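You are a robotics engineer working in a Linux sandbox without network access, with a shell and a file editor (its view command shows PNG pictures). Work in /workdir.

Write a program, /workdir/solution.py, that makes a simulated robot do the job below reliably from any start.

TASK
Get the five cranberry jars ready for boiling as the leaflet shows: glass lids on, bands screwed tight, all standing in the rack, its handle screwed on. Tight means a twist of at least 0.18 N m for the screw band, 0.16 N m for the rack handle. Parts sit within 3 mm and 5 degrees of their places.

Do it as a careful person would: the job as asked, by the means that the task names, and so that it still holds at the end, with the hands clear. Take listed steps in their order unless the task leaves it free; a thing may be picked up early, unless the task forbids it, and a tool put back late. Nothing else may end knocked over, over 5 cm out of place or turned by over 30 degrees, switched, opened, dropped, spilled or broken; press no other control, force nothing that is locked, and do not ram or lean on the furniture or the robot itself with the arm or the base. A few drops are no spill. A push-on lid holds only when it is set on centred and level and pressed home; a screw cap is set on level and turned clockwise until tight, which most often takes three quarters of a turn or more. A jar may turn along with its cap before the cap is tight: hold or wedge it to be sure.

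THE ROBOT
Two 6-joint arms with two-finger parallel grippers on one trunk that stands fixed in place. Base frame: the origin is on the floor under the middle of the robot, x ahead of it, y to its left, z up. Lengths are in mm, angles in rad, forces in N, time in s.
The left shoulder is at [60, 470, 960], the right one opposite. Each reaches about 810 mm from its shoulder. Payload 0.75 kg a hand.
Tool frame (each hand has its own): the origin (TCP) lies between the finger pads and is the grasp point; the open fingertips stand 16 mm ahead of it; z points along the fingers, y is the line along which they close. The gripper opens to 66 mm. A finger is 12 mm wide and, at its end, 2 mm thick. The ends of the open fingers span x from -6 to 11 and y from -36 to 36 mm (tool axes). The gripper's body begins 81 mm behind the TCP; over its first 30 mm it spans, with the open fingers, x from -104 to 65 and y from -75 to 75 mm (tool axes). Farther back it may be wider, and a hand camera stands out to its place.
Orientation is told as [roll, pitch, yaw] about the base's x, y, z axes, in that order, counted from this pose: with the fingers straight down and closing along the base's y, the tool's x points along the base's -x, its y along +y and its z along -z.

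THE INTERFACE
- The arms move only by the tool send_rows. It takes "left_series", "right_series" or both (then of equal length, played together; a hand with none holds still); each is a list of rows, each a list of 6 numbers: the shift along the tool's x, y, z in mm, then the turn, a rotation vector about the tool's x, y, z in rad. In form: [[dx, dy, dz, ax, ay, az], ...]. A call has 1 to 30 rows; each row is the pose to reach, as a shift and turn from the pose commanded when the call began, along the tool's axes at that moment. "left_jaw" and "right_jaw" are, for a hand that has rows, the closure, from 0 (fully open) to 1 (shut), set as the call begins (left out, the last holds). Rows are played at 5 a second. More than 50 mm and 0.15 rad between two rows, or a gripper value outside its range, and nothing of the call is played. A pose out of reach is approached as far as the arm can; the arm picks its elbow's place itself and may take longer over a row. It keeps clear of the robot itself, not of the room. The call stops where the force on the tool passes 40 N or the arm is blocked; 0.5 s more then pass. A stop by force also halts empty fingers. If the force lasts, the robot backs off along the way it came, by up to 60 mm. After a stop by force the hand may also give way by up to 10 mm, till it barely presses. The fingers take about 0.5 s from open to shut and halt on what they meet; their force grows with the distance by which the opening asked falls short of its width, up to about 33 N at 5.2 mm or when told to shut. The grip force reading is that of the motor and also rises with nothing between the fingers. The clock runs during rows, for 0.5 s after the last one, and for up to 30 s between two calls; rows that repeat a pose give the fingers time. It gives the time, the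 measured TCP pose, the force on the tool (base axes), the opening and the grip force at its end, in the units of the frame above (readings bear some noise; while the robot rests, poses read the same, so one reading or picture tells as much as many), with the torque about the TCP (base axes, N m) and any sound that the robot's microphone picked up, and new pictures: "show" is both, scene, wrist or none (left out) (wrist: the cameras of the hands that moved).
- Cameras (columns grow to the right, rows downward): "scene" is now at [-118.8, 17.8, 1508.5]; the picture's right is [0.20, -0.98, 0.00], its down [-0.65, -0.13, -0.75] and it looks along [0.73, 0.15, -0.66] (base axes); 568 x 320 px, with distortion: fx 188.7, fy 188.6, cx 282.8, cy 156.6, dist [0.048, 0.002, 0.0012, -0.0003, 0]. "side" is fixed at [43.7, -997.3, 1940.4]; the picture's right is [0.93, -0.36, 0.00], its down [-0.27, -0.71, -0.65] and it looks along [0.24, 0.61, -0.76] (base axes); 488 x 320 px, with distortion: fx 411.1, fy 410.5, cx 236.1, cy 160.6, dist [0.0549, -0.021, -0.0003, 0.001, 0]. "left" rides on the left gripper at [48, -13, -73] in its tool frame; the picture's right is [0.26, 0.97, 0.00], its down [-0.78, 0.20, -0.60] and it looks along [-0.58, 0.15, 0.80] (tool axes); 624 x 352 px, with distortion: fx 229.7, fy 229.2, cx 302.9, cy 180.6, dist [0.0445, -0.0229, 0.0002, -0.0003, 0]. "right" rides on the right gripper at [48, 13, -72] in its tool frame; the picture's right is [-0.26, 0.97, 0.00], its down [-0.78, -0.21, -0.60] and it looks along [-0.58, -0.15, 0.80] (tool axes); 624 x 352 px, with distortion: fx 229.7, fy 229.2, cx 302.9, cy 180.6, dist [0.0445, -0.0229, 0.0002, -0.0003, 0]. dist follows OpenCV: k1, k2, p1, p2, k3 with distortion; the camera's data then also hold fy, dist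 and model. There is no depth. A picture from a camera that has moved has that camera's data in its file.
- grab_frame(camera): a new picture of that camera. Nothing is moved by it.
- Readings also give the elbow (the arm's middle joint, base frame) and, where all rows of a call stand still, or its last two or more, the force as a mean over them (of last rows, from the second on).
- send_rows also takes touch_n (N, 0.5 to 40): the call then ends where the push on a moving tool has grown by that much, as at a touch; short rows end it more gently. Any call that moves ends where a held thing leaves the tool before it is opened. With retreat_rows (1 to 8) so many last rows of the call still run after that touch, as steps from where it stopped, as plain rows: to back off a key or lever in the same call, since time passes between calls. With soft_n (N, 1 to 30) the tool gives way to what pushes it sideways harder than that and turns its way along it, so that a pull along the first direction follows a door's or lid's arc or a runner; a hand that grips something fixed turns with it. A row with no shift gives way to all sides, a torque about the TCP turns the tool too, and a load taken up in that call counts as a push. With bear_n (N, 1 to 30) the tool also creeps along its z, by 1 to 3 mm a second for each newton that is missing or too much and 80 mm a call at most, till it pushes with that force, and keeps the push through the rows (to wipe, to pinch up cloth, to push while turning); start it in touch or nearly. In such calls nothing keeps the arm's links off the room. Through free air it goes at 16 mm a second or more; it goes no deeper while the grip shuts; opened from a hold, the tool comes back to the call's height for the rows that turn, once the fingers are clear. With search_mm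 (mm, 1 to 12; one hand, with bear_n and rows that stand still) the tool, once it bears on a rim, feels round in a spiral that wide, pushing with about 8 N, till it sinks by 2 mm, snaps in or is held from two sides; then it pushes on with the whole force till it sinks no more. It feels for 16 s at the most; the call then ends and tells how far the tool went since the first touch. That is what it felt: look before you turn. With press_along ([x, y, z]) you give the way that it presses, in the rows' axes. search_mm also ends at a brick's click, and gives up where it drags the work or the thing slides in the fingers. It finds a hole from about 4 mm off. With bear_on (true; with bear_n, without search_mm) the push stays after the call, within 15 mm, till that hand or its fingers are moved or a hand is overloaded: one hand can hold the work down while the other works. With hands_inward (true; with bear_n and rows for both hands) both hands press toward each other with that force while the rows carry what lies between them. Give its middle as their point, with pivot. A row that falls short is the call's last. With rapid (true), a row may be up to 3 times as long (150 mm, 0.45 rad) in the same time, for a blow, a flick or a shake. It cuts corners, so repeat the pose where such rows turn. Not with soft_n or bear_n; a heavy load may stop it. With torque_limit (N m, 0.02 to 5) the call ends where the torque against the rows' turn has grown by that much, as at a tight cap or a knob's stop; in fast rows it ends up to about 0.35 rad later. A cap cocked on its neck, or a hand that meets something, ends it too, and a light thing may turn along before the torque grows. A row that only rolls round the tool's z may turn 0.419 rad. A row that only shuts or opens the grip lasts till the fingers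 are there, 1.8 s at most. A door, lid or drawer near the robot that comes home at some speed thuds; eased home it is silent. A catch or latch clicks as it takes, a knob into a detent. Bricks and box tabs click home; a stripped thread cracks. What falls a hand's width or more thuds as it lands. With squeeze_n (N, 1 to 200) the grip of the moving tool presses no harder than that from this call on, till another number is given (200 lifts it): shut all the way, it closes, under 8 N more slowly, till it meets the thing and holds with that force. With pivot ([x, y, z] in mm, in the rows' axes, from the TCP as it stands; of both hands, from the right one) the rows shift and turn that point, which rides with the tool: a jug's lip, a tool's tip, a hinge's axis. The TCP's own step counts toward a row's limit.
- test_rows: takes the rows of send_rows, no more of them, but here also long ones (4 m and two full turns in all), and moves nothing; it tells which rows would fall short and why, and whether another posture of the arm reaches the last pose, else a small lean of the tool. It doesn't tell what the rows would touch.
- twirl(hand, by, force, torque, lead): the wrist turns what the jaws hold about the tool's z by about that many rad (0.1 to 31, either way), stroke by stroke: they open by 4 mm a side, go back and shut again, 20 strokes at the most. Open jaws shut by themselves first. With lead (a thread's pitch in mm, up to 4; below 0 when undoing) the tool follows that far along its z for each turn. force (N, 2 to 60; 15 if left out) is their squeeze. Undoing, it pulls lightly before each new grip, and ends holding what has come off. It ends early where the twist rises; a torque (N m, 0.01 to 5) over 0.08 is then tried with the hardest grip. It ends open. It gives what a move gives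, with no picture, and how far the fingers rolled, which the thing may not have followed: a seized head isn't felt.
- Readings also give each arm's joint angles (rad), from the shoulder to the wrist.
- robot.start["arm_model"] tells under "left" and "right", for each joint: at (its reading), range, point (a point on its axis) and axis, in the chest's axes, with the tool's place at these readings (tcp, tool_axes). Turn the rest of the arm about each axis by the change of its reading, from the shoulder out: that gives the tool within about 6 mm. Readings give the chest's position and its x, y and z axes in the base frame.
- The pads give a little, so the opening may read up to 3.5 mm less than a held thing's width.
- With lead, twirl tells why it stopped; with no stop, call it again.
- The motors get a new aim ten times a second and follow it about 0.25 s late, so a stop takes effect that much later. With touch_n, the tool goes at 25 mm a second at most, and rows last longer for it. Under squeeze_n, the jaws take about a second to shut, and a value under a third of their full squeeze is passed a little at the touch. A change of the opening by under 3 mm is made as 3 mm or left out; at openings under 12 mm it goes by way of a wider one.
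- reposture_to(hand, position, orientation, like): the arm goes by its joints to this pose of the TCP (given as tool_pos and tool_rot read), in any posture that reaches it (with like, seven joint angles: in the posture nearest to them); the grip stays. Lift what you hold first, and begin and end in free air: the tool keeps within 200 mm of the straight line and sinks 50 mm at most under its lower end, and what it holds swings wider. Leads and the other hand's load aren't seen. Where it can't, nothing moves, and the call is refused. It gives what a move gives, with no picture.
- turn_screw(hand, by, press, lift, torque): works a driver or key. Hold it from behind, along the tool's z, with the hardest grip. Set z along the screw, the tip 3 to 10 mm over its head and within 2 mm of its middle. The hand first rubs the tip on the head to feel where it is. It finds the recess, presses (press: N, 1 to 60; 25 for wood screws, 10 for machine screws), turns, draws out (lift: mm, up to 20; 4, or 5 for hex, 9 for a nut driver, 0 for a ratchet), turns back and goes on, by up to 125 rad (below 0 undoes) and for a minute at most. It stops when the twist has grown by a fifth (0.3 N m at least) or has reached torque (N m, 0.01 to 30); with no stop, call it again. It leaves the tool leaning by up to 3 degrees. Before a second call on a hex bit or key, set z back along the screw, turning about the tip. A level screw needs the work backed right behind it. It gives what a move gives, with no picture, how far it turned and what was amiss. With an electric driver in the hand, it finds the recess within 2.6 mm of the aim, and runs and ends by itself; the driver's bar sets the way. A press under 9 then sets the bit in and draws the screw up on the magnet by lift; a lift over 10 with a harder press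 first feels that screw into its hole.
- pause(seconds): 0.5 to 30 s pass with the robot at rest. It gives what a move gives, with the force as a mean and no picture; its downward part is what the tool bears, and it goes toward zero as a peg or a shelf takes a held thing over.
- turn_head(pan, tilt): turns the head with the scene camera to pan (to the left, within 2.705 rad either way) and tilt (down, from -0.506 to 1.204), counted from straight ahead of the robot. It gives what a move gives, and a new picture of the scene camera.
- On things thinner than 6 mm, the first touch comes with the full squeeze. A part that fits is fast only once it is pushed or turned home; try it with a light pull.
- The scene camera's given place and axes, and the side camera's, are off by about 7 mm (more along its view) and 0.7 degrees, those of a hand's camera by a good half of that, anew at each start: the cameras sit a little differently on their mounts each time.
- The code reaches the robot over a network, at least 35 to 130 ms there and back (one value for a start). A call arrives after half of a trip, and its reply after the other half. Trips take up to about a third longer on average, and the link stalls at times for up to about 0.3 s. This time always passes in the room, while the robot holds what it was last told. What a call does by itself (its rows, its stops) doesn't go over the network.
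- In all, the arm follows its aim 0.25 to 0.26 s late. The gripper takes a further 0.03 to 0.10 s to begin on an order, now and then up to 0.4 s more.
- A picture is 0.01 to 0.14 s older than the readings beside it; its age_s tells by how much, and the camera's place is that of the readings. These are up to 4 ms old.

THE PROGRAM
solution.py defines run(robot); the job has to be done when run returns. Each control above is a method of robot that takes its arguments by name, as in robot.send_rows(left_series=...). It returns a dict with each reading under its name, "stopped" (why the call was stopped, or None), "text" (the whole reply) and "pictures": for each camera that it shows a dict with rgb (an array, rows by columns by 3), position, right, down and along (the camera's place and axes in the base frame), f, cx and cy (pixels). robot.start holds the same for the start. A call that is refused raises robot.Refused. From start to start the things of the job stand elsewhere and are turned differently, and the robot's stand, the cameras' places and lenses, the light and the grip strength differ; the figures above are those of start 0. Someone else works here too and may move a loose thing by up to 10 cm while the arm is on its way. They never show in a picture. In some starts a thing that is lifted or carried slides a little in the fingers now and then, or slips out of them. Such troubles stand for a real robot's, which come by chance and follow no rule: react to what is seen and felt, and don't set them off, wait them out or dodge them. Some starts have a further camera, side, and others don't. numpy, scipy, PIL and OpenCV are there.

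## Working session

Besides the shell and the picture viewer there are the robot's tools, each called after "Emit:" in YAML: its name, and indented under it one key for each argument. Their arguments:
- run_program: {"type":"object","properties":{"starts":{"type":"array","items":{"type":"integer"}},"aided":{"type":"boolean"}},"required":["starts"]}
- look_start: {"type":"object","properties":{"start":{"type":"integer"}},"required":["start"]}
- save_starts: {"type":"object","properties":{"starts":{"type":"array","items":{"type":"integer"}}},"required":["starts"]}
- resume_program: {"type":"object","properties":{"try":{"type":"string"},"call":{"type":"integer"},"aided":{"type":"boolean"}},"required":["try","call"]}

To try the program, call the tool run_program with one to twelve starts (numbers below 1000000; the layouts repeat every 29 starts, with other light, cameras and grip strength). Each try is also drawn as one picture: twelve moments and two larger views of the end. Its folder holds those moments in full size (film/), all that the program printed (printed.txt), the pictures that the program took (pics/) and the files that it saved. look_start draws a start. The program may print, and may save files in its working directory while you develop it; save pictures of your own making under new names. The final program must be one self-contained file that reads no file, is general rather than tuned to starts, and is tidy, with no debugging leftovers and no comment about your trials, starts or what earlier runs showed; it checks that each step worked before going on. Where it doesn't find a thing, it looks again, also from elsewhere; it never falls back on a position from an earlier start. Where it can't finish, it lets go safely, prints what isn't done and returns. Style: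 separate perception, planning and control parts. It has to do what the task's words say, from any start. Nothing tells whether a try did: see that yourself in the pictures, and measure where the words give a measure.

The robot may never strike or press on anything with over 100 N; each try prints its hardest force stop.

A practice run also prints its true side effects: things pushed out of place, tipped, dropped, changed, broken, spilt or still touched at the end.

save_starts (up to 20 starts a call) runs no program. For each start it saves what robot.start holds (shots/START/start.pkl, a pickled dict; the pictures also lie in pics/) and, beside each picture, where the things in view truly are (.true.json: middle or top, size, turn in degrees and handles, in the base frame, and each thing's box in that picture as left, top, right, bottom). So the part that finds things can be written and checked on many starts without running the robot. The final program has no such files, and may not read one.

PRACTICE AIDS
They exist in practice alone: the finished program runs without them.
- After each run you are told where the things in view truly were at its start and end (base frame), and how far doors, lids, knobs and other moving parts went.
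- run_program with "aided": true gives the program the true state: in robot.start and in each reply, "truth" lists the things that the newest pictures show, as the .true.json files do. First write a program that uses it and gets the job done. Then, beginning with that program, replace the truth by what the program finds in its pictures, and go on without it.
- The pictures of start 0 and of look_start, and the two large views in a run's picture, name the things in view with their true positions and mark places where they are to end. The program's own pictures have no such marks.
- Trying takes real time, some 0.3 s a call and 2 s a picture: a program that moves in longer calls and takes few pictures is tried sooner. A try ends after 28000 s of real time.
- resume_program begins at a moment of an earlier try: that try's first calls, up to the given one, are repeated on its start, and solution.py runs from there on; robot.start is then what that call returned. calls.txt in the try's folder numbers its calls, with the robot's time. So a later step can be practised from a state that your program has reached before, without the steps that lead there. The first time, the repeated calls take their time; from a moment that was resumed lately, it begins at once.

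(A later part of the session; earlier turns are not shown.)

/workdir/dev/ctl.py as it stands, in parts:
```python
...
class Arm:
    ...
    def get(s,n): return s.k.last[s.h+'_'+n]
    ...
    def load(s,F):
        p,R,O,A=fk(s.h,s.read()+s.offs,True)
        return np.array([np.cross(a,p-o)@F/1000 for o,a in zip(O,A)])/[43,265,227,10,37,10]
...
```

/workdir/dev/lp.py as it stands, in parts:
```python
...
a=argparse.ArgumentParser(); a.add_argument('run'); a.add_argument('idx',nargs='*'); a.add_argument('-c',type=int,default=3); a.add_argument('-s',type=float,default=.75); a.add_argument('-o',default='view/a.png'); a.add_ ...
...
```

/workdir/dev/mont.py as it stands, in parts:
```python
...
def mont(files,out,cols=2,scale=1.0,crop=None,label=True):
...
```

Emit:
run_program:
  starts: [40,41,42,43,44,45,46,47,48,49,50,51]
  aided: true

```text
start 40: the program ran to its end; ended at 53 s after 15 calls; force stops 0; side effects: none; picture: runs/014_start40/film.png
truly, at the start (base frame, mm): preserving rack middle [569.0, 73.0, 756.0], turned -91.0 degrees; cranberry jar middle [625.0, 316.0, 785.0], turned 72.0 degrees; glass sealing lid middle [623.0, -139.0, 757.0], turned -90.0 degrees; cranberry jar middle [623.0, 239.0, 785.0], turned -90.0 degrees; glass sealing lid middle [452.0, -128.0, 757.0], turned 164.0 degrees; cranberry jar middle [465.0, 403.0, 785.0], turned 169.0 degrees; glass sealing lid middle [630.0, -296.0, 757.0], turned -150.0 degrees; cranberry jar middle [535.0, 325.0, 785.0], turned -90.0 degrees; glass sealing lid middle [535.0, -139.0, 757.0], turned -90.0 degrees; cranberry jar middle [535.0, 239.0, 785.0], turned -90.0 degrees; glass sealing lid middle [535.0, -225.0, 757.0], turned -90.0 degrees; screw band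 middle [447.0, 325.0, 761.0], turned -90.0 degrees; screw band middle [447.0, 239.0, 761.0], turned -90.0 degrees; screw band middle [444.0, -218.0, 761.0], turned 139.0 degrees; screw band middle [543.0, -303.0, 761.0], turned -157.0 degrees; screw band middle [447.0, -311.0, 761.0], turned -90.0 degrees
truly, at the end (base frame, mm): preserving rack middle [569.0, 73.0, 756.0], turned -91.0 degrees; cranberry jar middle [625.0, 316.0, 785.0], turned 72.0 degrees; glass sealing lid middle [623.0, -139.0, 757.0], turned -90.0 degrees; cranberry jar middle [623.0, 239.0, 785.0], turned -90.0 degrees; glass sealing lid middle [452.0, -128.0, 757.0], turned 164.0 degrees; cranberry jar middle [465.0, 403.0, 785.0], turned 169.0 degrees; glass sealing lid middle [630.0, -296.0, 757.0], turned -150.0 degrees; cranberry jar middle [535.0, 325.0, 785.0], turned -90.0 degrees; glass sealing lid middle [535.0, -139.0, 757.0], turned -90.0 degrees; cranberry jar middle [535.0, 239.0, 785.0], turned -90.0 degrees; glass sealing lid middle [535.0, -225.0, 757.0], turned -90.0 degrees; screw band middle [447.0, 325.0, 761.0], turned -90.0 degrees; screw band middle [447.0, 239.0, 761.0], turned -90.0 degrees; screw band middle [444.0, -218.0, 761.0], turned 139.0 degrees; screw band middle [543.0, -303.0, 761.0], turned -157.0 degrees; screw band middle [447.0, -311.0, 761.0], turned -90.0 degrees

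start 41: the program ran to its end; ended at 55 s after 16 calls; force stops 0; side effects: none; picture: runs/014_start41/film.png
truly, at the start (base frame, mm): preserving rack middle [568.0, 127.0, 756.0], turned -90.0 degrees; cranberry jar middle [612.0, 422.0, 785.0], turned 65.0 degrees; glass sealing lid middle [623.0, -39.0, 757.0], turned -90.0 degrees; cranberry jar middle [623.0, 339.0, 785.0], turned -90.0 degrees; glass sealing lid middle [639.0, -142.0, 757.0], turned -90.0 degrees; cranberry jar middle [535.0, 511.0, 785.0], turned -90.0 degrees; glass sealing lid middle [623.0, -211.0, 757.0], turned -90.0 degrees; cranberry jar middle [535.0, 425.0, 785.0], turned -90.0 degrees; glass sealing lid middle [535.0, -39.0, 757.0], turned -90.0 degrees; cranberry jar middle [535.0, 339.0, 785.0], turned -90.0 degrees; glass sealing lid middle [535.0, -125.0, 757.0], turned -90.0 degrees; screw band middle [449.0, 486.0, 761.0], turned 162.0 degrees; screw band middle [454.0, 377.0, 761.0], turned 129.0 degrees; screw band middle [447.0, -39.0, 761.0], turned -90.0 degrees; screw band middle [447.0, -125.0, 761.0], turned -90.0 degrees; screw band middle [533.0, -214.0, 761.0], turned -59.0 degrees
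truly, at the end (base frame, mm): preserving rack middle [568.0, 127.0, 756.0], turned -90.0 degrees; cranberry jar middle [612.0, 422.0, 785.0], turned 65.0 degrees; glass sealing lid middle [623.0, -39.0, 757.0], turned -90.0 degrees; cranberry jar middle [623.0, 339.0, 785.0], turned -90.0 degrees; glass sealing lid middle [639.0, -142.0, 757.0], turned -90.0 degrees; cranberry jar middle [535.0, 511.0, 785.0], turned -90.0 degrees; glass sealing lid middle [623.0, -211.0, 757.0], turned -90.0 degrees; cranberry jar middle [535.0, 425.0, 785.0], turned -90.0 degrees; glass sealing lid middle [535.0, -39.0, 757.0], turned -90.0 degrees; cranberry jar middle [535.0, 339.0, 785.0], turned -90.0 degrees; glass sealing lid middle [535.0, -125.0, 757.0], turned -90.0 degrees; screw band middle [449.0, 486.0, 761.0], turned 162.0 degrees; screw band middle [454.0, 377.0, 761.0], turned 129.0 degrees; screw band middle [447.0, -39.0, 761.0], turned -90.0 degrees; screw band middle [447.0, -125.0, 761.0], turned -90.0 degrees; screw band middle [533.0, -214.0, 761.0], turned -59.0 degrees

start 42: the program ran to its end; ended at 53 s after 16 calls; force stops 0; side effects: none; picture: runs/014_start42/film.png
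truly, at the start (base frame, mm): preserving rack middle [555.0, 74.0, 756.0], turned -88.0 degrees; cranberry jar middle [623.0, 375.0, 785.0], turned -90.0 degrees; glass sealing lid middle [639.0, -92.0, 757.0], turned 107.0 degrees; cranberry jar middle [623.0, 289.0, 785.0], turned -90.0 degrees; glass sealing lid middle [623.0, -175.0, 757.0], turned -90.0 degrees; cranberry jar middle [535.0, 461.0, 785.0], turned -90.0 degrees; glass sealing lid middle [645.0, -249.0, 757.0], turned 42.0 degrees; cranberry jar middle [469.0, 367.0, 785.0], turned 31.0 degrees; glass sealing lid middle [535.0, -89.0, 757.0], turned -90.0 degrees; cranberry jar middle [535.0, 289.0, 785.0], turned -90.0 degrees; glass sealing lid middle [517.0, -195.0, 757.0], turned -90.0 degrees; screw band middle [322.0, 389.0, 755.0], turned 135.0 degrees; screw band middle [447.0, 289.0, 761.0], turned -90.0 degrees; screw band middle [447.0, -89.0, 761.0], turned -90.0 degrees; screw band middle [447.0, -175.0, 761.0], turned -90.0 degrees; screw band middle [468.0, -261.0, 761.0], turned 91.0 degrees
truly, at the end (base frame, mm): preserving rack middle [555.0, 74.0, 756.0], turned -88.0 degrees; cranberry jar middle [623.0, 375.0, 785.0], turned -90.0 degrees; glass sealing lid middle [639.0, -92.0, 757.0], turned 107.0 degrees; cranberry jar middle [623.0, 289.0, 785.0], turned -90.0 degrees; glass sealing lid middle [623.0, -175.0, 757.0], turned -90.0 degrees; cranberry jar middle [535.0, 461.0, 785.0], turned -90.0 degrees; glass sealing lid middle [645.0, -249.0, 757.0], turned 42.0 degrees; cranberry jar middle [469.0, 367.0, 785.0], turned 31.0 degrees; glass sealing lid middle [535.0, -89.0, 757.0], turned -90.0 degrees; cranberry jar middle [535.0, 289.0, 785.0], turned -90.0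 degrees; glass sealing lid middle [517.0, -195.0, 757.0], turned -90.0 degrees; screw band middle [322.0, 389.0, 755.0], turned 135.0 degrees; screw band middle [447.0, 289.0, 761.0], turned -90.0 degrees; screw band middle [447.0, -89.0, 761.0], turned -90.0 degrees; screw band middle [447.0, -175.0, 761.0], turned -90.0 degrees; screw band middle [468.0, -261.0, 761.0], turned 91.0 degrees

start 43: the program ran to its end; ended at 53 s after 16 calls; force stops 0; side effects: none; picture: runs/014_start43/film.png
truly, at the start (base frame, mm): preserving rack middle [553.0, 7.0, 756.0], turned -88.0 degrees; cranberry jar middle [623.0, 275.0, 785.0], turned -90.0 degrees; glass sealing lid middle [623.0, -189.0, 757.0], turned -90.0 degrees; cranberry jar middle [623.0, 189.0, 785.0], turned -90.0 degrees; glass sealing lid middle [640.0, -256.0, 757.0], turned -11.0 degrees; cranberry jar middle [482.0, 368.0, 785.0], turned -171.0 degrees; glass sealing lid middle [588.0, -348.0, 757.0], turned 179.0 degrees; cranberry jar middle [535.0, 275.0, 785.0], turned -90.0 degrees; glass sealing lid middle [522.0, -178.0, 757.0], turned 117.0 degrees; cranberry jar middle [535.0, 189.0, 785.0], turned -90.0 degrees; glass sealing lid middle [535.0, -275.0, 757.0], turned -90.0 degrees; screw band middle [332.0, 289.0, 755.0], turned -69.0 degrees; screw band middle [447.0, 189.0, 761.0], turned -90.0 degrees; screw band middle [447.0, -189.0, 761.0], turned -90.0 degrees; screw band middle [447.0, -275.0, 761.0], turned -90.0 degrees; screw band middle [500.0, -367.0, 761.0], turned -76.0 degrees
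truly, at the end (base frame, mm): preserving rack middle [553.0, 7.0, 756.0], turned -88.0 degrees; cranberry jar middle [623.0, 275.0, 785.0], turned -90.0 degrees; glass sealing lid middle [623.0, -189.0, 757.0], turned -90.0 degrees; cranberry jar middle [623.0, 189.0, 785.0], turned -90.0 degrees; glass sealing lid middle [640.0, -256.0, 757.0], turned -11.0 degrees; cranberry jar middle [482.0, 368.0, 785.0], turned -171.0 degrees; glass sealing lid middle [588.0, -348.0, 757.0], turned 179.0 degrees; cranberry jar middle [535.0, 275.0, 785.0], turned -90.0 degrees; glass sealing lid middle [522.0, -178.0, 757.0], turned 117.0 degrees; cranberry jar middle [535.0, 189.0, 785.0], turned -90.0 degrees; glass sealing lid middle [535.0, -275.0, 757.0], turned -90.0 degrees; screw band middle [332.0, 289.0, 755.0], turned -69.0 degrees; screw band middle [447.0, 189.0, 761.0], turned -90.0 degrees; screw band middle [447.0, -189.0, 761.0], turned -90.0 degrees; screw band middle [447.0, -275.0, 761.0], turned -90.0 degrees; screw band middle [500.0, -367.0, 761.0], turned -76.0 degrees

start 44: the program ran to its end; ended at 54 s after 15 calls; force stops 0; side effects: none; picture: runs/014_start44/film.png
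truly, at the start (base frame, mm): preserving rack middle [575.0, 37.0, 756.0], turned -89.0 degrees; cranberry jar middle [623.0, 325.0, 785.0], turned -90.0 degrees; glass sealing lid middle [623.0, -133.0, 757.0], turned -89.0 degrees; cranberry jar middle [623.0, 239.0, 785.0], turned -90.0 degrees; glass sealing lid middle [624.0, -219.0, 757.0], turned -89.0 degrees; cranberry jar middle [535.0, 411.0, 785.0], turned -90.0 degrees; glass sealing lid middle [626.0, -305.0, 757.0], turned -89.0 degrees; cranberry jar middle [535.0, 325.0, 785.0], turned -90.0 degrees; glass sealing lid middle [535.0, -135.0, 757.0], turned -89.0 degrees; cranberry jar middle [535.0, 239.0, 785.0], turned -90.0 degrees; glass sealing lid middle [536.0, -221.0, 757.0], turned -89.0 degrees; screw band middle [293.0, 334.0, 755.0], turned 117.0 degrees; screw band middle [447.0, 239.0, 761.0], turned -90.0 degrees; screw band middle [447.0, -137.0, 761.0], turned -89.0 degrees; screw band middle [448.0, -223.0, 761.0], turned -89.0 degrees; screw band middle [450.0, -309.0, 761.0], turned -89.0 degrees
truly, at the end (base frame, mm): preserving rack middle [575.0, 37.0, 756.0], turned -89.0 degrees; cranberry jar middle [623.0, 325.0, 785.0], turned -90.0 degrees; glass sealing lid middle [623.0, -133.0, 757.0], turned -89.0 degrees; cranberry jar middle [623.0, 239.0, 785.0], turned -90.0 degrees; glass sealing lid middle [624.0, -219.0, 757.0], turned -89.0 degrees; cranberry jar middle [535.0, 411.0, 785.0], turned -90.0 degrees; glass sealing lid middle [626.0, -305.0, 757.0], turned -89.0 degrees; cranberry jar middle [535.0, 325.0, 785.0], turned -90.0 degrees; glass sealing lid middle [535.0, -135.0, 757.0], turned -89.0 degrees; cranberry jar middle [535.0, 239.0, 785.0],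 turned -90.0 degrees; glass sealing lid middle [536.0, -221.0, 757.0], turned -89.0 degrees; screw band middle [293.0, 334.0, 755.0], turned 117.0 degrees; screw band middle [447.0, 239.0, 761.0], turned -90.0 degrees; screw band middle [447.0, -137.0, 761.0], turned -89.0 degrees; screw band middle [448.0, -223.0, 761.0], turned -89.0 degrees; screw band middle [450.0, -309.0, 761.0], turned -89.0 degrees

start 45: the program ran to its end; ended at 53 s after 15 calls; force stops 0; side effects: none; picture: runs/014_start45/film.png
truly, at the start (base frame, mm): preserving rack middle [557.0, 91.0, 756.0], turned -99.0 degrees; cranberry jar middle [623.0, 375.0, 785.0], turned -90.0 degrees; glass sealing lid middle [631.0, -109.0, 757.0], turned 148.0 degrees; cranberry jar middle [623.0, 289.0, 785.0], turned -90.0 degrees; glass sealing lid middle [646.0, -264.0, 757.0], turned -169.0 degrees; cranberry jar middle [523.0, 459.0, 785.0], turned -141.0 degrees; glass sealing lid middle [574.0, -270.0, 757.0], turned 92.0 degrees; cranberry jar middle [535.0, 375.0, 785.0], turned -90.0 degrees; glass sealing lid middle [535.0, -89.0, 757.0], turned -90.0 degrees; cranberry jar middle [535.0, 289.0, 785.0], turned -90.0 degrees; glass sealing lid middle [633.0, -191.0, 757.0], turned 16.0 degrees; screw band middle [447.0, 375.0, 761.0], turned -90.0 degrees; screw band middle [447.0, 289.0, 761.0], turned -90.0 degrees; screw band middle [447.0, -89.0, 761.0], turned -90.0 degrees; screw band middle [447.0, -175.0, 761.0], turned -90.0 degrees; screw band middle [447.0, -261.0, 761.0], turned -90.0 degrees
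truly, at the end (base frame, mm): preserving rack middle [557.0, 91.0, 756.0], turned -99.0 degrees; cranberry jar middle [623.0, 375.0, 785.0], turned -90.0 degrees; glass sealing lid middle [631.0, -109.0, 757.0], turned 148.0 degrees; cranberry jar middle [623.0, 289.0, 785.0], turned -90.0 degrees; glass sealing lid middle [646.0, -264.0, 757.0], turned -169.0 degrees; cranberry jar middle [523.0, 459.0, 785.0], turned -141.0 degrees; glass sealing lid middle [574.0, -270.0, 757.0], turned 92.0 degrees; cranberry jar middle [535.0, 375.0, 785.0], turned -90.0 degrees; glass sealing lid middle [535.0, -89.0, 757.0], turned -90.0 degrees; cranberry jar middle [535.0, 289.0, 785.0], turned -90.0 degrees; glass sealing lid middle [633.0, -191.0, 757.0], turned 16.0 degrees; screw band middle [447.0, 375.0, 761.0], turned -90.0 degrees; screw band middle [447.0, 289.0, 761.0], turned -90.0 degrees; screw band middle [447.0, -89.0, 761.0], turned -90.0 degrees; screw band middle [447.0, -175.0, 761.0], turned -90.0 degrees; screw band middle [447.0, -261.0, 761.0], turned -90.0 degrees

start 46: the program ran to its end; ended at 54 s after 16 calls; force stops 0; side effects: none; picture: runs/014_start46/film.png
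truly, at the start (base frame, mm): preserving rack middle [565.0, 92.0, 756.0], turned -88.0 degrees; cranberry jar middle [632.0, 428.0, 785.0], turned 119.0 degrees; glass sealing lid middle [623.0, -89.0, 757.0], turned -90.0 degrees; cranberry jar middle [623.0, 289.0, 785.0], turned -90.0 degrees; glass sealing lid middle [641.0, -184.0, 757.0], turned 136.0 degrees; cranberry jar middle [539.0, 468.0, 785.0], turned -46.0 degrees; glass sealing lid middle [623.0, -261.0, 757.0], turned -90.0 degrees; cranberry jar middle [458.0, 370.0, 785.0], turned -142.0 degrees; glass sealing lid middle [535.0, -125.0, 757.0], turned -14.0 degrees; cranberry jar middle [535.0, 289.0, 785.0], turned -90.0 degrees; glass sealing lid middle [547.0, -230.0, 757.0], turned -122.0 degrees; screw band middle [312.0, 396.0, 755.0], turned 167.0 degrees; screw band middle [447.0, 289.0, 761.0], turned -90.0 degrees; screw band middle [447.0, -89.0, 761.0], turned -90.0 degrees; screw band middle [447.0, -175.0, 761.0], turned -90.0 degrees; screw band middle [447.0, -261.0, 761.0], turned -90.0 degrees
truly, at the end (base frame, mm): preserving rack middle [565.0, 92.0, 756.0], turned -88.0 degrees; cranberry jar middle [632.0, 428.0, 785.0], turned 119.0 degrees; glass sealing lid middle [623.0, -89.0, 757.0], turned -90.0 degrees; cranberry jar middle [623.0, 289.0, 785.0], turned -90.0 degrees; glass sealing lid middle [641.0, -184.0, 757.0], turned 136.0 degrees; cranberry jar middle [539.0, 468.0, 785.0], turned -46.0 degrees; glass sealing lid middle [623.0, -261.0, 757.0], turned -90.0 degrees; cranberry jar middle [458.0, 370.0, 785.0], turned -142.0 degrees; glass sealing lid middle [535.0, -125.0, 757.0], turned -14.0 degrees; cranberry jar middle [535.0, 289.0, 785.0],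 turned -90.0 degrees; glass sealing lid middle [547.0, -230.0, 757.0], turned -122.0 degrees; screw band middle [312.0, 396.0, 755.0], turned 167.0 degrees; screw band middle [447.0, 289.0, 761.0], turned -90.0 degrees; screw band middle [447.0, -89.0, 761.0], turned -90.0 degrees; screw band middle [447.0, -175.0, 761.0], turned -90.0 degrees; screw band middle [447.0, -261.0, 761.0], turned -90.0 degrees

start 47: the program ran to its end; ended at 55 s after 16 calls; force stops 0; side effects: none; picture: runs/014_start47/film.png
truly, at the start (base frame, mm): preserving rack middle [559.0, 114.0, 756.0], turned -94.0 degrees; cranberry jar middle [615.0, 388.0, 785.0], turned -41.0 degrees; glass sealing lid middle [639.0, -97.0, 757.0], turned -49.0 degrees; cranberry jar middle [623.0, 289.0, 785.0], turned -90.0 degrees; glass sealing lid middle [621.0, -174.0, 757.0], turned -163.0 degrees; cranberry jar middle [535.0, 461.0, 785.0], turned -90.0 degrees; glass sealing lid middle [633.0, -253.0, 757.0], turned -86.0 degrees; cranberry jar middle [535.0, 375.0, 785.0], turned -90.0 degrees; glass sealing lid middle [534.0, -87.0, 757.0], turned -86.0 degrees; cranberry jar middle [535.0, 289.0, 785.0], turned -90.0 degrees; glass sealing lid middle [540.0, -258.0, 757.0], turned -135.0 degrees; screw band middle [441.0, 400.0, 761.0], turned -78.0 degrees; screw band middle [447.0, 289.0, 761.0], turned -90.0 degrees; screw band middle [447.0, -92.0, 761.0], turned -86.0 degrees; screw band middle [452.0, -178.0, 761.0], turned -86.0 degrees; screw band middle [457.0, -264.0, 761.0], turned -86.0 degrees
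truly, at the end (base frame, mm): preserving rack middle [559.0, 114.0, 756.0], turned -94.0 degrees; cranberry jar middle [615.0, 388.0, 785.0], turned -41.0 degrees; glass sealing lid middle [639.0, -97.0, 757.0], turned -49.0 degrees; cranberry jar middle [623.0, 289.0, 785.0], turned -90.0 degrees; glass sealing lid middle [621.0, -174.0, 757.0], turned -163.0 degrees; cranberry jar middle [535.0, 461.0, 785.0], turned -90.0 degrees; glass sealing lid middle [633.0, -253.0, 757.0], turned -86.0 degrees; cranberry jar middle [535.0, 375.0, 785.0], turned -90.0 degrees; glass sealing lid middle [534.0, -87.0, 757.0], turned -86.0 degrees; cranberry jar middle [535.0, 289.0, 785.0], turned -90.0 degrees; glass sealing lid middle [540.0, -258.0, 757.0], turned -135.0 degrees; screw band middle [441.0, 400.0, 761.0], turned -78.0 degrees; screw band middle [447.0, 289.0, 761.0], turned -90.0 degrees; screw band middle [447.0, -92.0, 761.0], turned -86.0 degrees; screw band middle [452.0, -178.0, 761.0], turned -86.0 degrees; screw band middle [457.0, -264.0, 761.0], turned -86.0 degrees

start 48: the program ran to its end; ended at 52 s after 15 calls; force stops 0; side effects: none; picture: runs/014_start48/film.png
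truly, at the start (base frame, mm): preserving rack middle [562.0, 111.0, 756.0], turned -88.0 degrees; cranberry jar middle [601.0, 362.0, 785.0], turned -163.0 degrees; glass sealing lid middle [623.0, -89.0, 757.0], turned -90.0 degrees; cranberry jar middle [623.0, 289.0, 785.0], turned -90.0 degrees; glass sealing lid middle [623.0, -175.0, 757.0], turned -90.0 degrees; cranberry jar middle [468.0, 452.0, 785.0], turned 157.0 degrees; glass sealing lid middle [592.0, -249.0, 757.0], turned -83.0 degrees; cranberry jar middle [484.0, 367.0, 785.0], turned -94.0 degrees; glass sealing lid middle [535.0, -89.0, 757.0], turned -90.0 degrees; cranberry jar middle [535.0, 289.0, 785.0], turned -90.0 degrees; glass sealing lid middle [525.0, -191.0, 757.0], turned 88.0 degrees; screw band middle [331.0, 407.0, 755.0], turned 76.0 degrees; screw band middle [447.0, 289.0, 761.0], turned -90.0 degrees; screw band middle [447.0, -89.0, 761.0], turned -90.0 degrees; screw band middle [438.0, -172.0, 761.0], turned 117.0 degrees; screw band middle [474.0, -268.0, 761.0], turned 57.0 degrees
truly, at the end (base frame, mm): preserving rack middle [562.0, 111.0, 756.0], turned -88.0 degrees; cranberry jar middle [601.0, 362.0, 785.0], turned -163.0 degrees; glass sealing lid middle [623.0, -89.0, 757.0], turned -90.0 degrees; cranberry jar middle [623.0, 289.0, 785.0], turned -90.0 degrees; glass sealing lid middle [623.0, -175.0, 757.0], turned -90.0 degrees; cranberry jar middle [468.0, 452.0, 785.0], turned 157.0 degrees; glass sealing lid middle [592.0, -249.0, 757.0], turned -83.0 degrees; cranberry jar middle [484.0, 367.0, 785.0], turned -94.0 degrees; glass sealing lid middle [535.0, -89.0, 757.0], turned -90.0 degrees; cranberry jar middle [535.0, 289.0, 785.0], turned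 -90.0 degrees; glass sealing lid middle [525.0, -191.0, 757.0], turned 88.0 degrees; screw band middle [331.0, 407.0, 755.0], turned 76.0 degrees; screw band middle [447.0, 289.0, 761.0], turned -90.0 degrees; screw band middle [447.0, -89.0, 761.0], turned -90.0 degrees; screw band middle [438.0, -172.0, 761.0], turned 117.0 degrees; screw band middle [474.0, -268.0, 761.0], turned 57.0 degrees

start 49: the program ran to its end; ended at 53 s after 15 calls; force stops 0; side effects: none; picture: runs/014_start49/film.png
truly, at the start (base frame, mm): preserving rack middle [561.0, 107.0, 756.0], turned -86.0 degrees; cranberry jar middle [623.0, 375.0, 785.0], turned -90.0 degrees; glass sealing lid middle [645.0, -94.0, 757.0], turned 36.0 degrees; cranberry jar middle [623.0, 289.0, 785.0], turned -90.0 degrees; glass sealing lid middle [623.0, -175.0, 757.0], turned -90.0 degrees; cranberry jar middle [535.0, 461.0, 785.0], turned -90.0 degrees; glass sealing lid middle [628.0, -245.0, 757.0], turned -90.0 degrees; cranberry jar middle [535.0, 375.0, 785.0], turned -90.0 degrees; glass sealing lid middle [535.0, -89.0, 757.0], turned -90.0 degrees; cranberry jar middle [535.0, 289.0, 785.0], turned -90.0 degrees; glass sealing lid middle [529.0, -196.0, 757.0], turned -104.0 degrees; screw band middle [447.0, 375.0, 761.0], turned -90.0 degrees; screw band middle [447.0, 289.0, 761.0], turned -90.0 degrees; screw band middle [447.0, -89.0, 761.0], turned -90.0 degrees; screw band middle [447.0, -175.0, 761.0], turned -90.0 degrees; screw band middle [447.0, -261.0, 761.0], turned -90.0 degrees
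truly, at the end (base frame, mm): preserving rack middle [561.0, 107.0, 756.0], turned -86.0 degrees; cranberry jar middle [623.0, 375.0, 785.0], turned -90.0 degrees; glass sealing lid middle [645.0, -94.0, 757.0], turned 36.0 degrees; cranberry jar middle [623.0, 289.0, 785.0], turned -90.0 degrees; glass sealing lid middle [623.0, -175.0, 757.0], turned -90.0 degrees; cranberry jar middle [535.0, 461.0, 785.0], turned -90.0 degrees; glass sealing lid middle [628.0, -245.0, 757.0], turned -90.0 degrees; cranberry jar middle [535.0, 375.0, 785.0], turned -90.0 degrees; glass sealing lid middle [535.0, -89.0, 757.0], turned -90.0 degrees; cranberry jar middle [535.0, 289.0, 785.0], turned -90.0 degrees; glass sealing lid middle [529.0, -196.0, 757.0], turned -104.0 degrees; screw band middle [447.0, 375.0, 761.0], turned -90.0 degrees; screw band middle [447.0, 289.0, 761.0], turned -90.0 degrees; screw band middle [447.0, -89.0, 761.0], turned -90.0 degrees; screw band middle [447.0, -175.0, 761.0], turned -90.0 degrees; screw band middle [447.0, -261.0, 761.0], turned -90.0 degrees

start 50: the program ran to its end; ended at 55 s after 16 calls; force stops 0; side effects: none; picture: runs/014_start50/film.png
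truly, at the start (base frame, mm): preserving rack middle [559.0, 116.0, 756.0], turned -89.0 degrees; cranberry jar middle [636.0, 388.0, 785.0], turned -130.0 degrees; glass sealing lid middle [623.0, -89.0, 757.0], turned -90.0 degrees; cranberry jar middle [623.0, 289.0, 785.0], turned -90.0 degrees; glass sealing lid middle [623.0, -175.0, 757.0], turned -90.0 degrees; cranberry jar middle [535.0, 461.0, 785.0], turned -90.0 degrees; glass sealing lid middle [623.0, -261.0, 757.0], turned -90.0 degrees; cranberry jar middle [535.0, 375.0, 785.0], turned -90.0 degrees; glass sealing lid middle [489.0, -82.0, 757.0], turned 61.0 degrees; cranberry jar middle [535.0, 289.0, 785.0], turned -90.0 degrees; glass sealing lid middle [535.0, -175.0, 757.0], turned -90.0 degrees; screw band middle [435.0, 466.0, 761.0], turned -55.0 degrees; screw band middle [447.0, 289.0, 761.0], turned -90.0 degrees; screw band middle [546.0, -265.0, 761.0], turned 156.0 degrees; screw band middle [447.0, -175.0, 761.0], turned -90.0 degrees; screw band middle [447.0, -261.0, 761.0], turned -90.0 degrees
truly, at the end (base frame, mm): preserving rack middle [559.0, 116.0, 756.0], turned -89.0 degrees; cranberry jar middle [636.0, 388.0, 785.0], turned -130.0 degrees; glass sealing lid middle [623.0, -89.0, 757.0], turned -90.0 degrees; cranberry jar middle [623.0, 289.0, 785.0], turned -90.0 degrees; glass sealing lid middle [623.0, -175.0, 757.0], turned -90.0 degrees; cranberry jar middle [535.0, 461.0, 785.0], turned -90.0 degrees; glass sealing lid middle [623.0, -261.0, 757.0], turned -90.0 degrees; cranberry jar middle [535.0, 375.0, 785.0], turned -90.0 degrees; glass sealing lid middle [489.0, -82.0, 757.0], turned 61.0 degrees; cranberry jar middle [535.0, 289.0, 785.0], turned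 -90.0 degrees; glass sealing lid middle [535.0, -175.0, 757.0], turned -90.0 degrees; screw band middle [435.0, 466.0, 761.0], turned -55.0 degrees; screw band middle [447.0, 289.0, 761.0], turned -90.0 degrees; screw band middle [546.0, -265.0, 761.0], turned 156.0 degrees; screw band middle [447.0, -175.0, 761.0], turned -90.0 degrees; screw band middle [447.0, -261.0, 761.0], turned -90.0 degrees

start 51: the program ran to its end; ended at 54 s after 16 calls; force stops 0; side effects: none; picture: runs/014_start51/film.png
truly, at the start (base frame, mm): preserving rack middle [508.0, -6.0, 756.0], turned 5.0 degrees; cranberry jar middle [612.0, 267.0, 785.0], turned -84.0 degrees; glass sealing lid middle [601.0, -203.0, 757.0], turned 102.0 degrees; cranberry jar middle [623.0, 189.0, 785.0], turned -90.0 degrees; glass sealing lid middle [623.0, -275.0, 757.0], turned -90.0 degrees; cranberry jar middle [535.0, 361.0, 785.0], turned -90.0 degrees; glass sealing lid middle [600.0, -353.0, 757.0], turned 92.0 degrees; cranberry jar middle [535.0, 275.0, 785.0], turned -90.0 degrees; glass sealing lid middle [535.0, -189.0, 757.0], turned -90.0 degrees; cranberry jar middle [535.0, 189.0, 785.0], turned -90.0 degrees; glass sealing lid middle [535.0, -275.0, 757.0], turned -90.0 degrees; screw band middle [330.0, 283.0, 755.0], turned 92.0 degrees; screw band middle [447.0, 189.0, 761.0], turned -90.0 degrees; screw band middle [435.0, -197.0, 761.0], turned -14.0 degrees; screw band middle [447.0, -275.0, 761.0], turned -90.0 degrees; screw band middle [469.0, -354.0, 761.0], turned -88.0 degrees
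truly, at the end (base frame, mm): preserving rack middle [508.0, -6.0, 756.0], turned 5.0 degrees; cranberry jar middle [612.0, 267.0, 785.0], turned -84.0 degrees; glass sealing lid middle [601.0, -203.0, 757.0], turned 102.0 degrees; cranberry jar middle [623.0, 189.0, 785.0], turned -90.0 degrees; glass sealing lid middle [623.0, -275.0, 757.0], turned -90.0 degrees; cranberry jar middle [535.0, 361.0, 785.0], turned -90.0 degrees; glass sealing lid middle [600.0, -353.0, 757.0], turned 92.0 degrees; cranberry jar middle [535.0, 275.0, 785.0], turned -90.0 degrees; glass sealing lid middle [535.0, -189.0, 757.0], turned -90.0 degrees; cranberry jar middle [535.0, 189.0, 785.0], turned -90.0 degrees; glass sealing lid middle [535.0, -275.0, 757.0], turned -90.0 degrees; screw band middle [330.0, 283.0, 755.0], turned 92.0 degrees; screw band middle [447.0, 189.0, 761.0], turned -90.0 degrees; screw band middle [435.0, -197.0, 761.0], turned -14.0 degrees; screw band middle [447.0, -275.0, 761.0], turned -90.0 degrees; screw band middle [469.0, -354.0, 761.0], turned -88.0 degrees
```

```bash
cd /workdir; python3 dev/lp.py 014_start42; python3 - <<'E'
import pickle,cv2,sys,numpy as np
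sys.path.insert(0,'dev'); from mont import mont
ims=[]
for s in (42,47):
    L=pickle.load(open(f'runs/014_start{s}/log.pkl','rb'))
    ims+=[p['rgb'][::-1,::-1,::-1] for t,k,r in L if t=='view' for c,p in r['pictures'].items()]
mont(ims,'view/a.png',5,.6)
E
```

```text
0s:start 0r:start 0l:start 0s:start 1s:head 3l:view 4l:view 5l:view 6l:view 7l:view 9r:view 11r:view 12r:view 13r:view 14r:view 16s:truth
```

View /workdir/view/a.png

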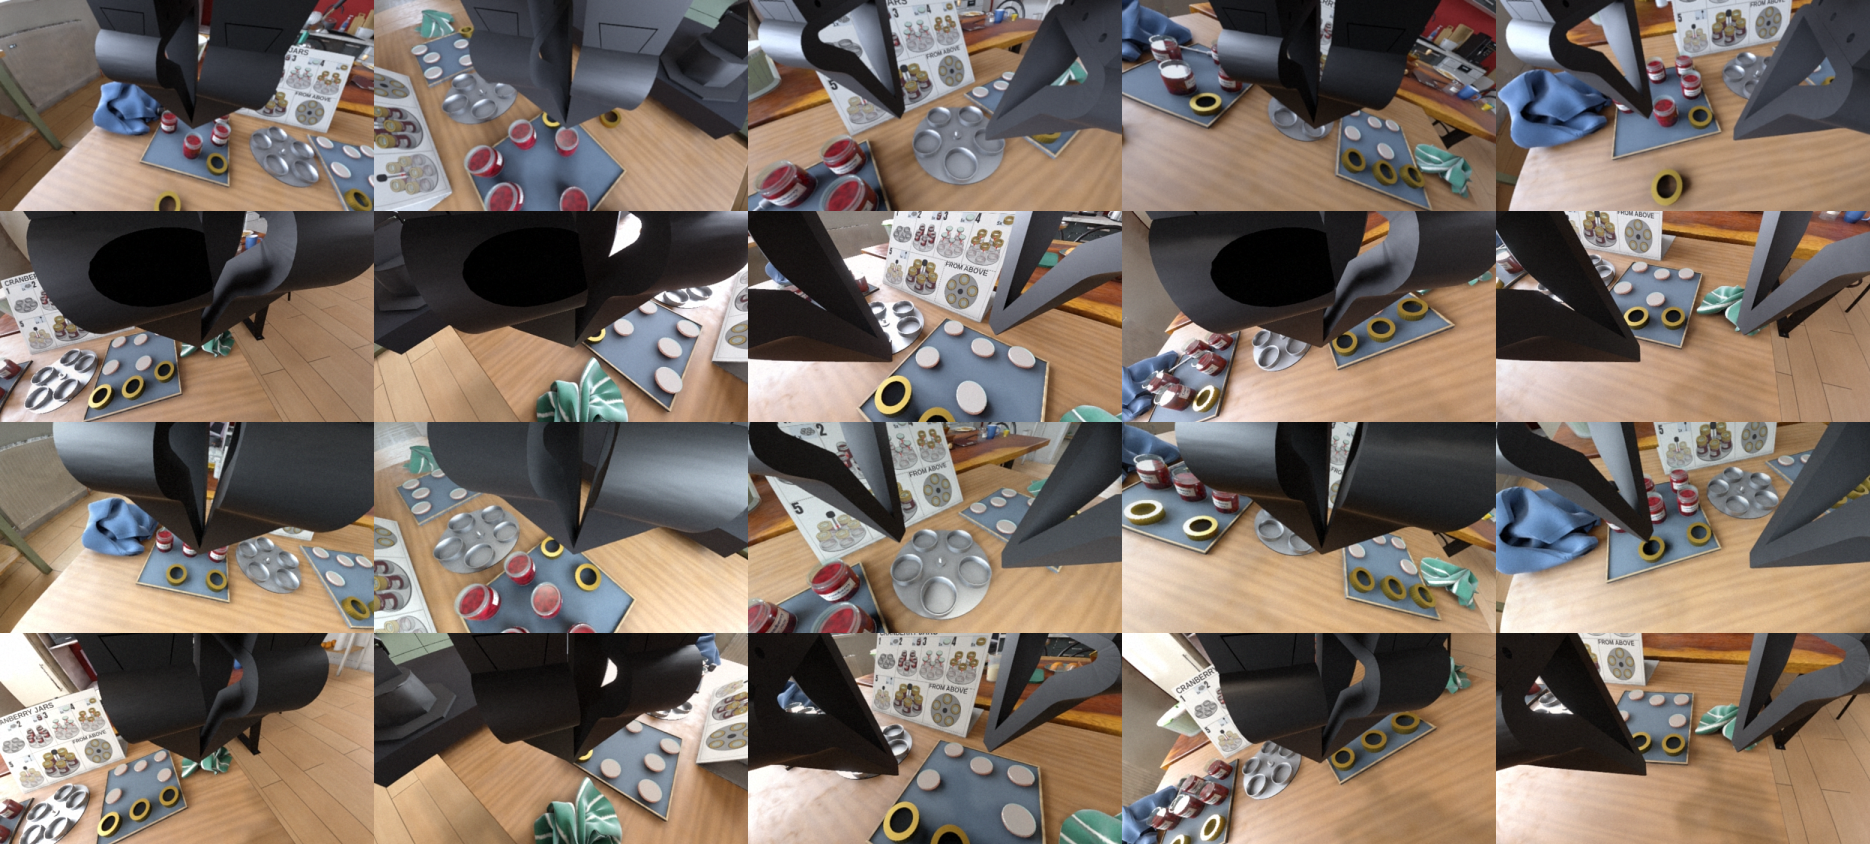

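```bash
cd /workdir
python3 - <<'E'
import pickle,cv2,sys,numpy as np
sys.path.insert(0,'dev'); from mont import mont
ims=[]
def add(run,i,cam,box,S=3):
    L=pickle.load(open(f'runs/{run}/log.pkl','rb')); im=L[i][2]['pictures'][cam]['rgb'][::-1,::-1,::-1]; x,y=box
    ims.append(cv2.resize(im[y-80:y+80,x-80:x+80],None,fx=S,fy=S,interpolation=cv2.INTER_CUBIC))
add('013_start22',14,'left',(320,245)); add('013_start22',19,'left',(325,215)); add('013_start22',48,'left',(320,255)); add('013_start22',64,'right',(315,260))
add('013_start3',14,'left',(320,255)); add('013_start3',19,'left',(325,225)); add('013_start3',35,'left',(320,265)); add('013_start3',79,'right',(315,260))
add('013_start22',58,'right',(315,215));add('013_start22',100,'right',(315,215));add('013_start22',132,'right',(315,260));add('013_start1',14,'left',(400,265))
mont(ims,'view/a.png',4,1)
E
```

```text
Traceback (most recent call last):
  File "<stdin>", line 8, in <module>
  File "<stdin>", line 5, in add
KeyError: 'left'
```

View /workdir/view/a.png

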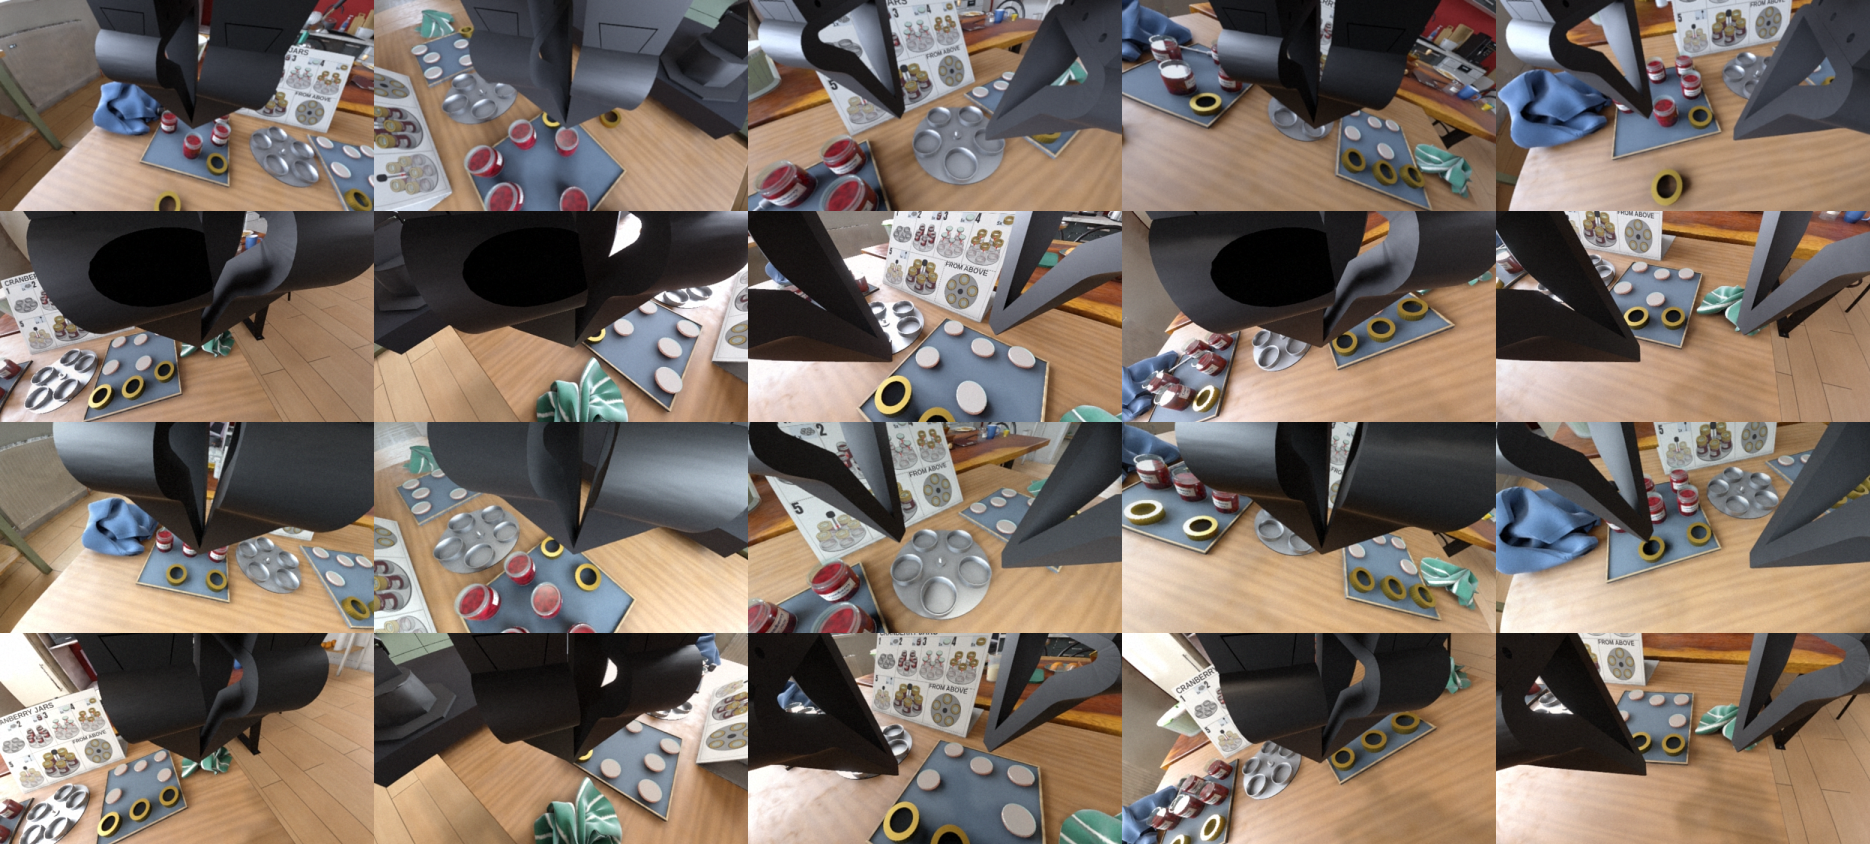

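```bash
cd /workdir && python3 - <<'E'
import pickle,cv2,sys,numpy as np
sys.path.insert(0,'dev'); from mont import mont
ims=[]
def add(run,i,cam,box,S=2.5):
    L=pickle.load(open(f'runs/{run}/log.pkl','rb')); i=min((j for j,e in enumerate(L) if cam in (e[2].get('pictures') or {})),key=lambda j:abs(j-i)); im=L[i][2]['pictures'][cam]['rgb'][::-1,::-1,::-1]; x,y=box
    ims.append(cv2.resize(im[y-80:y+80,x-80:x+80],None,fx=S,fy=S,interpolation=cv2.INTER_CUBIC))
add('013_start22',14,'left',(320,245)); add('013_start22',19,'left',(325,215)); add('013_start22',48,'left',(320,255)); add('013_start22',64,'right',(315,260))
add('013_start3',14,'left',(320,255)); add('013_start3',19,'left',(325,225)); add('013_start3',35,'left',(320,265)); add('013_start3',79,'right',(315,260))
add('013_start22',58,'right',(315,215));add('013_start22',100,'right',(315,215));add('013_start22',132,'right',(315,260));add('013_start1',14,'left',(400,265))
mont(ims,'view/a.png',4,1)
E
```

```text
(no output)
```

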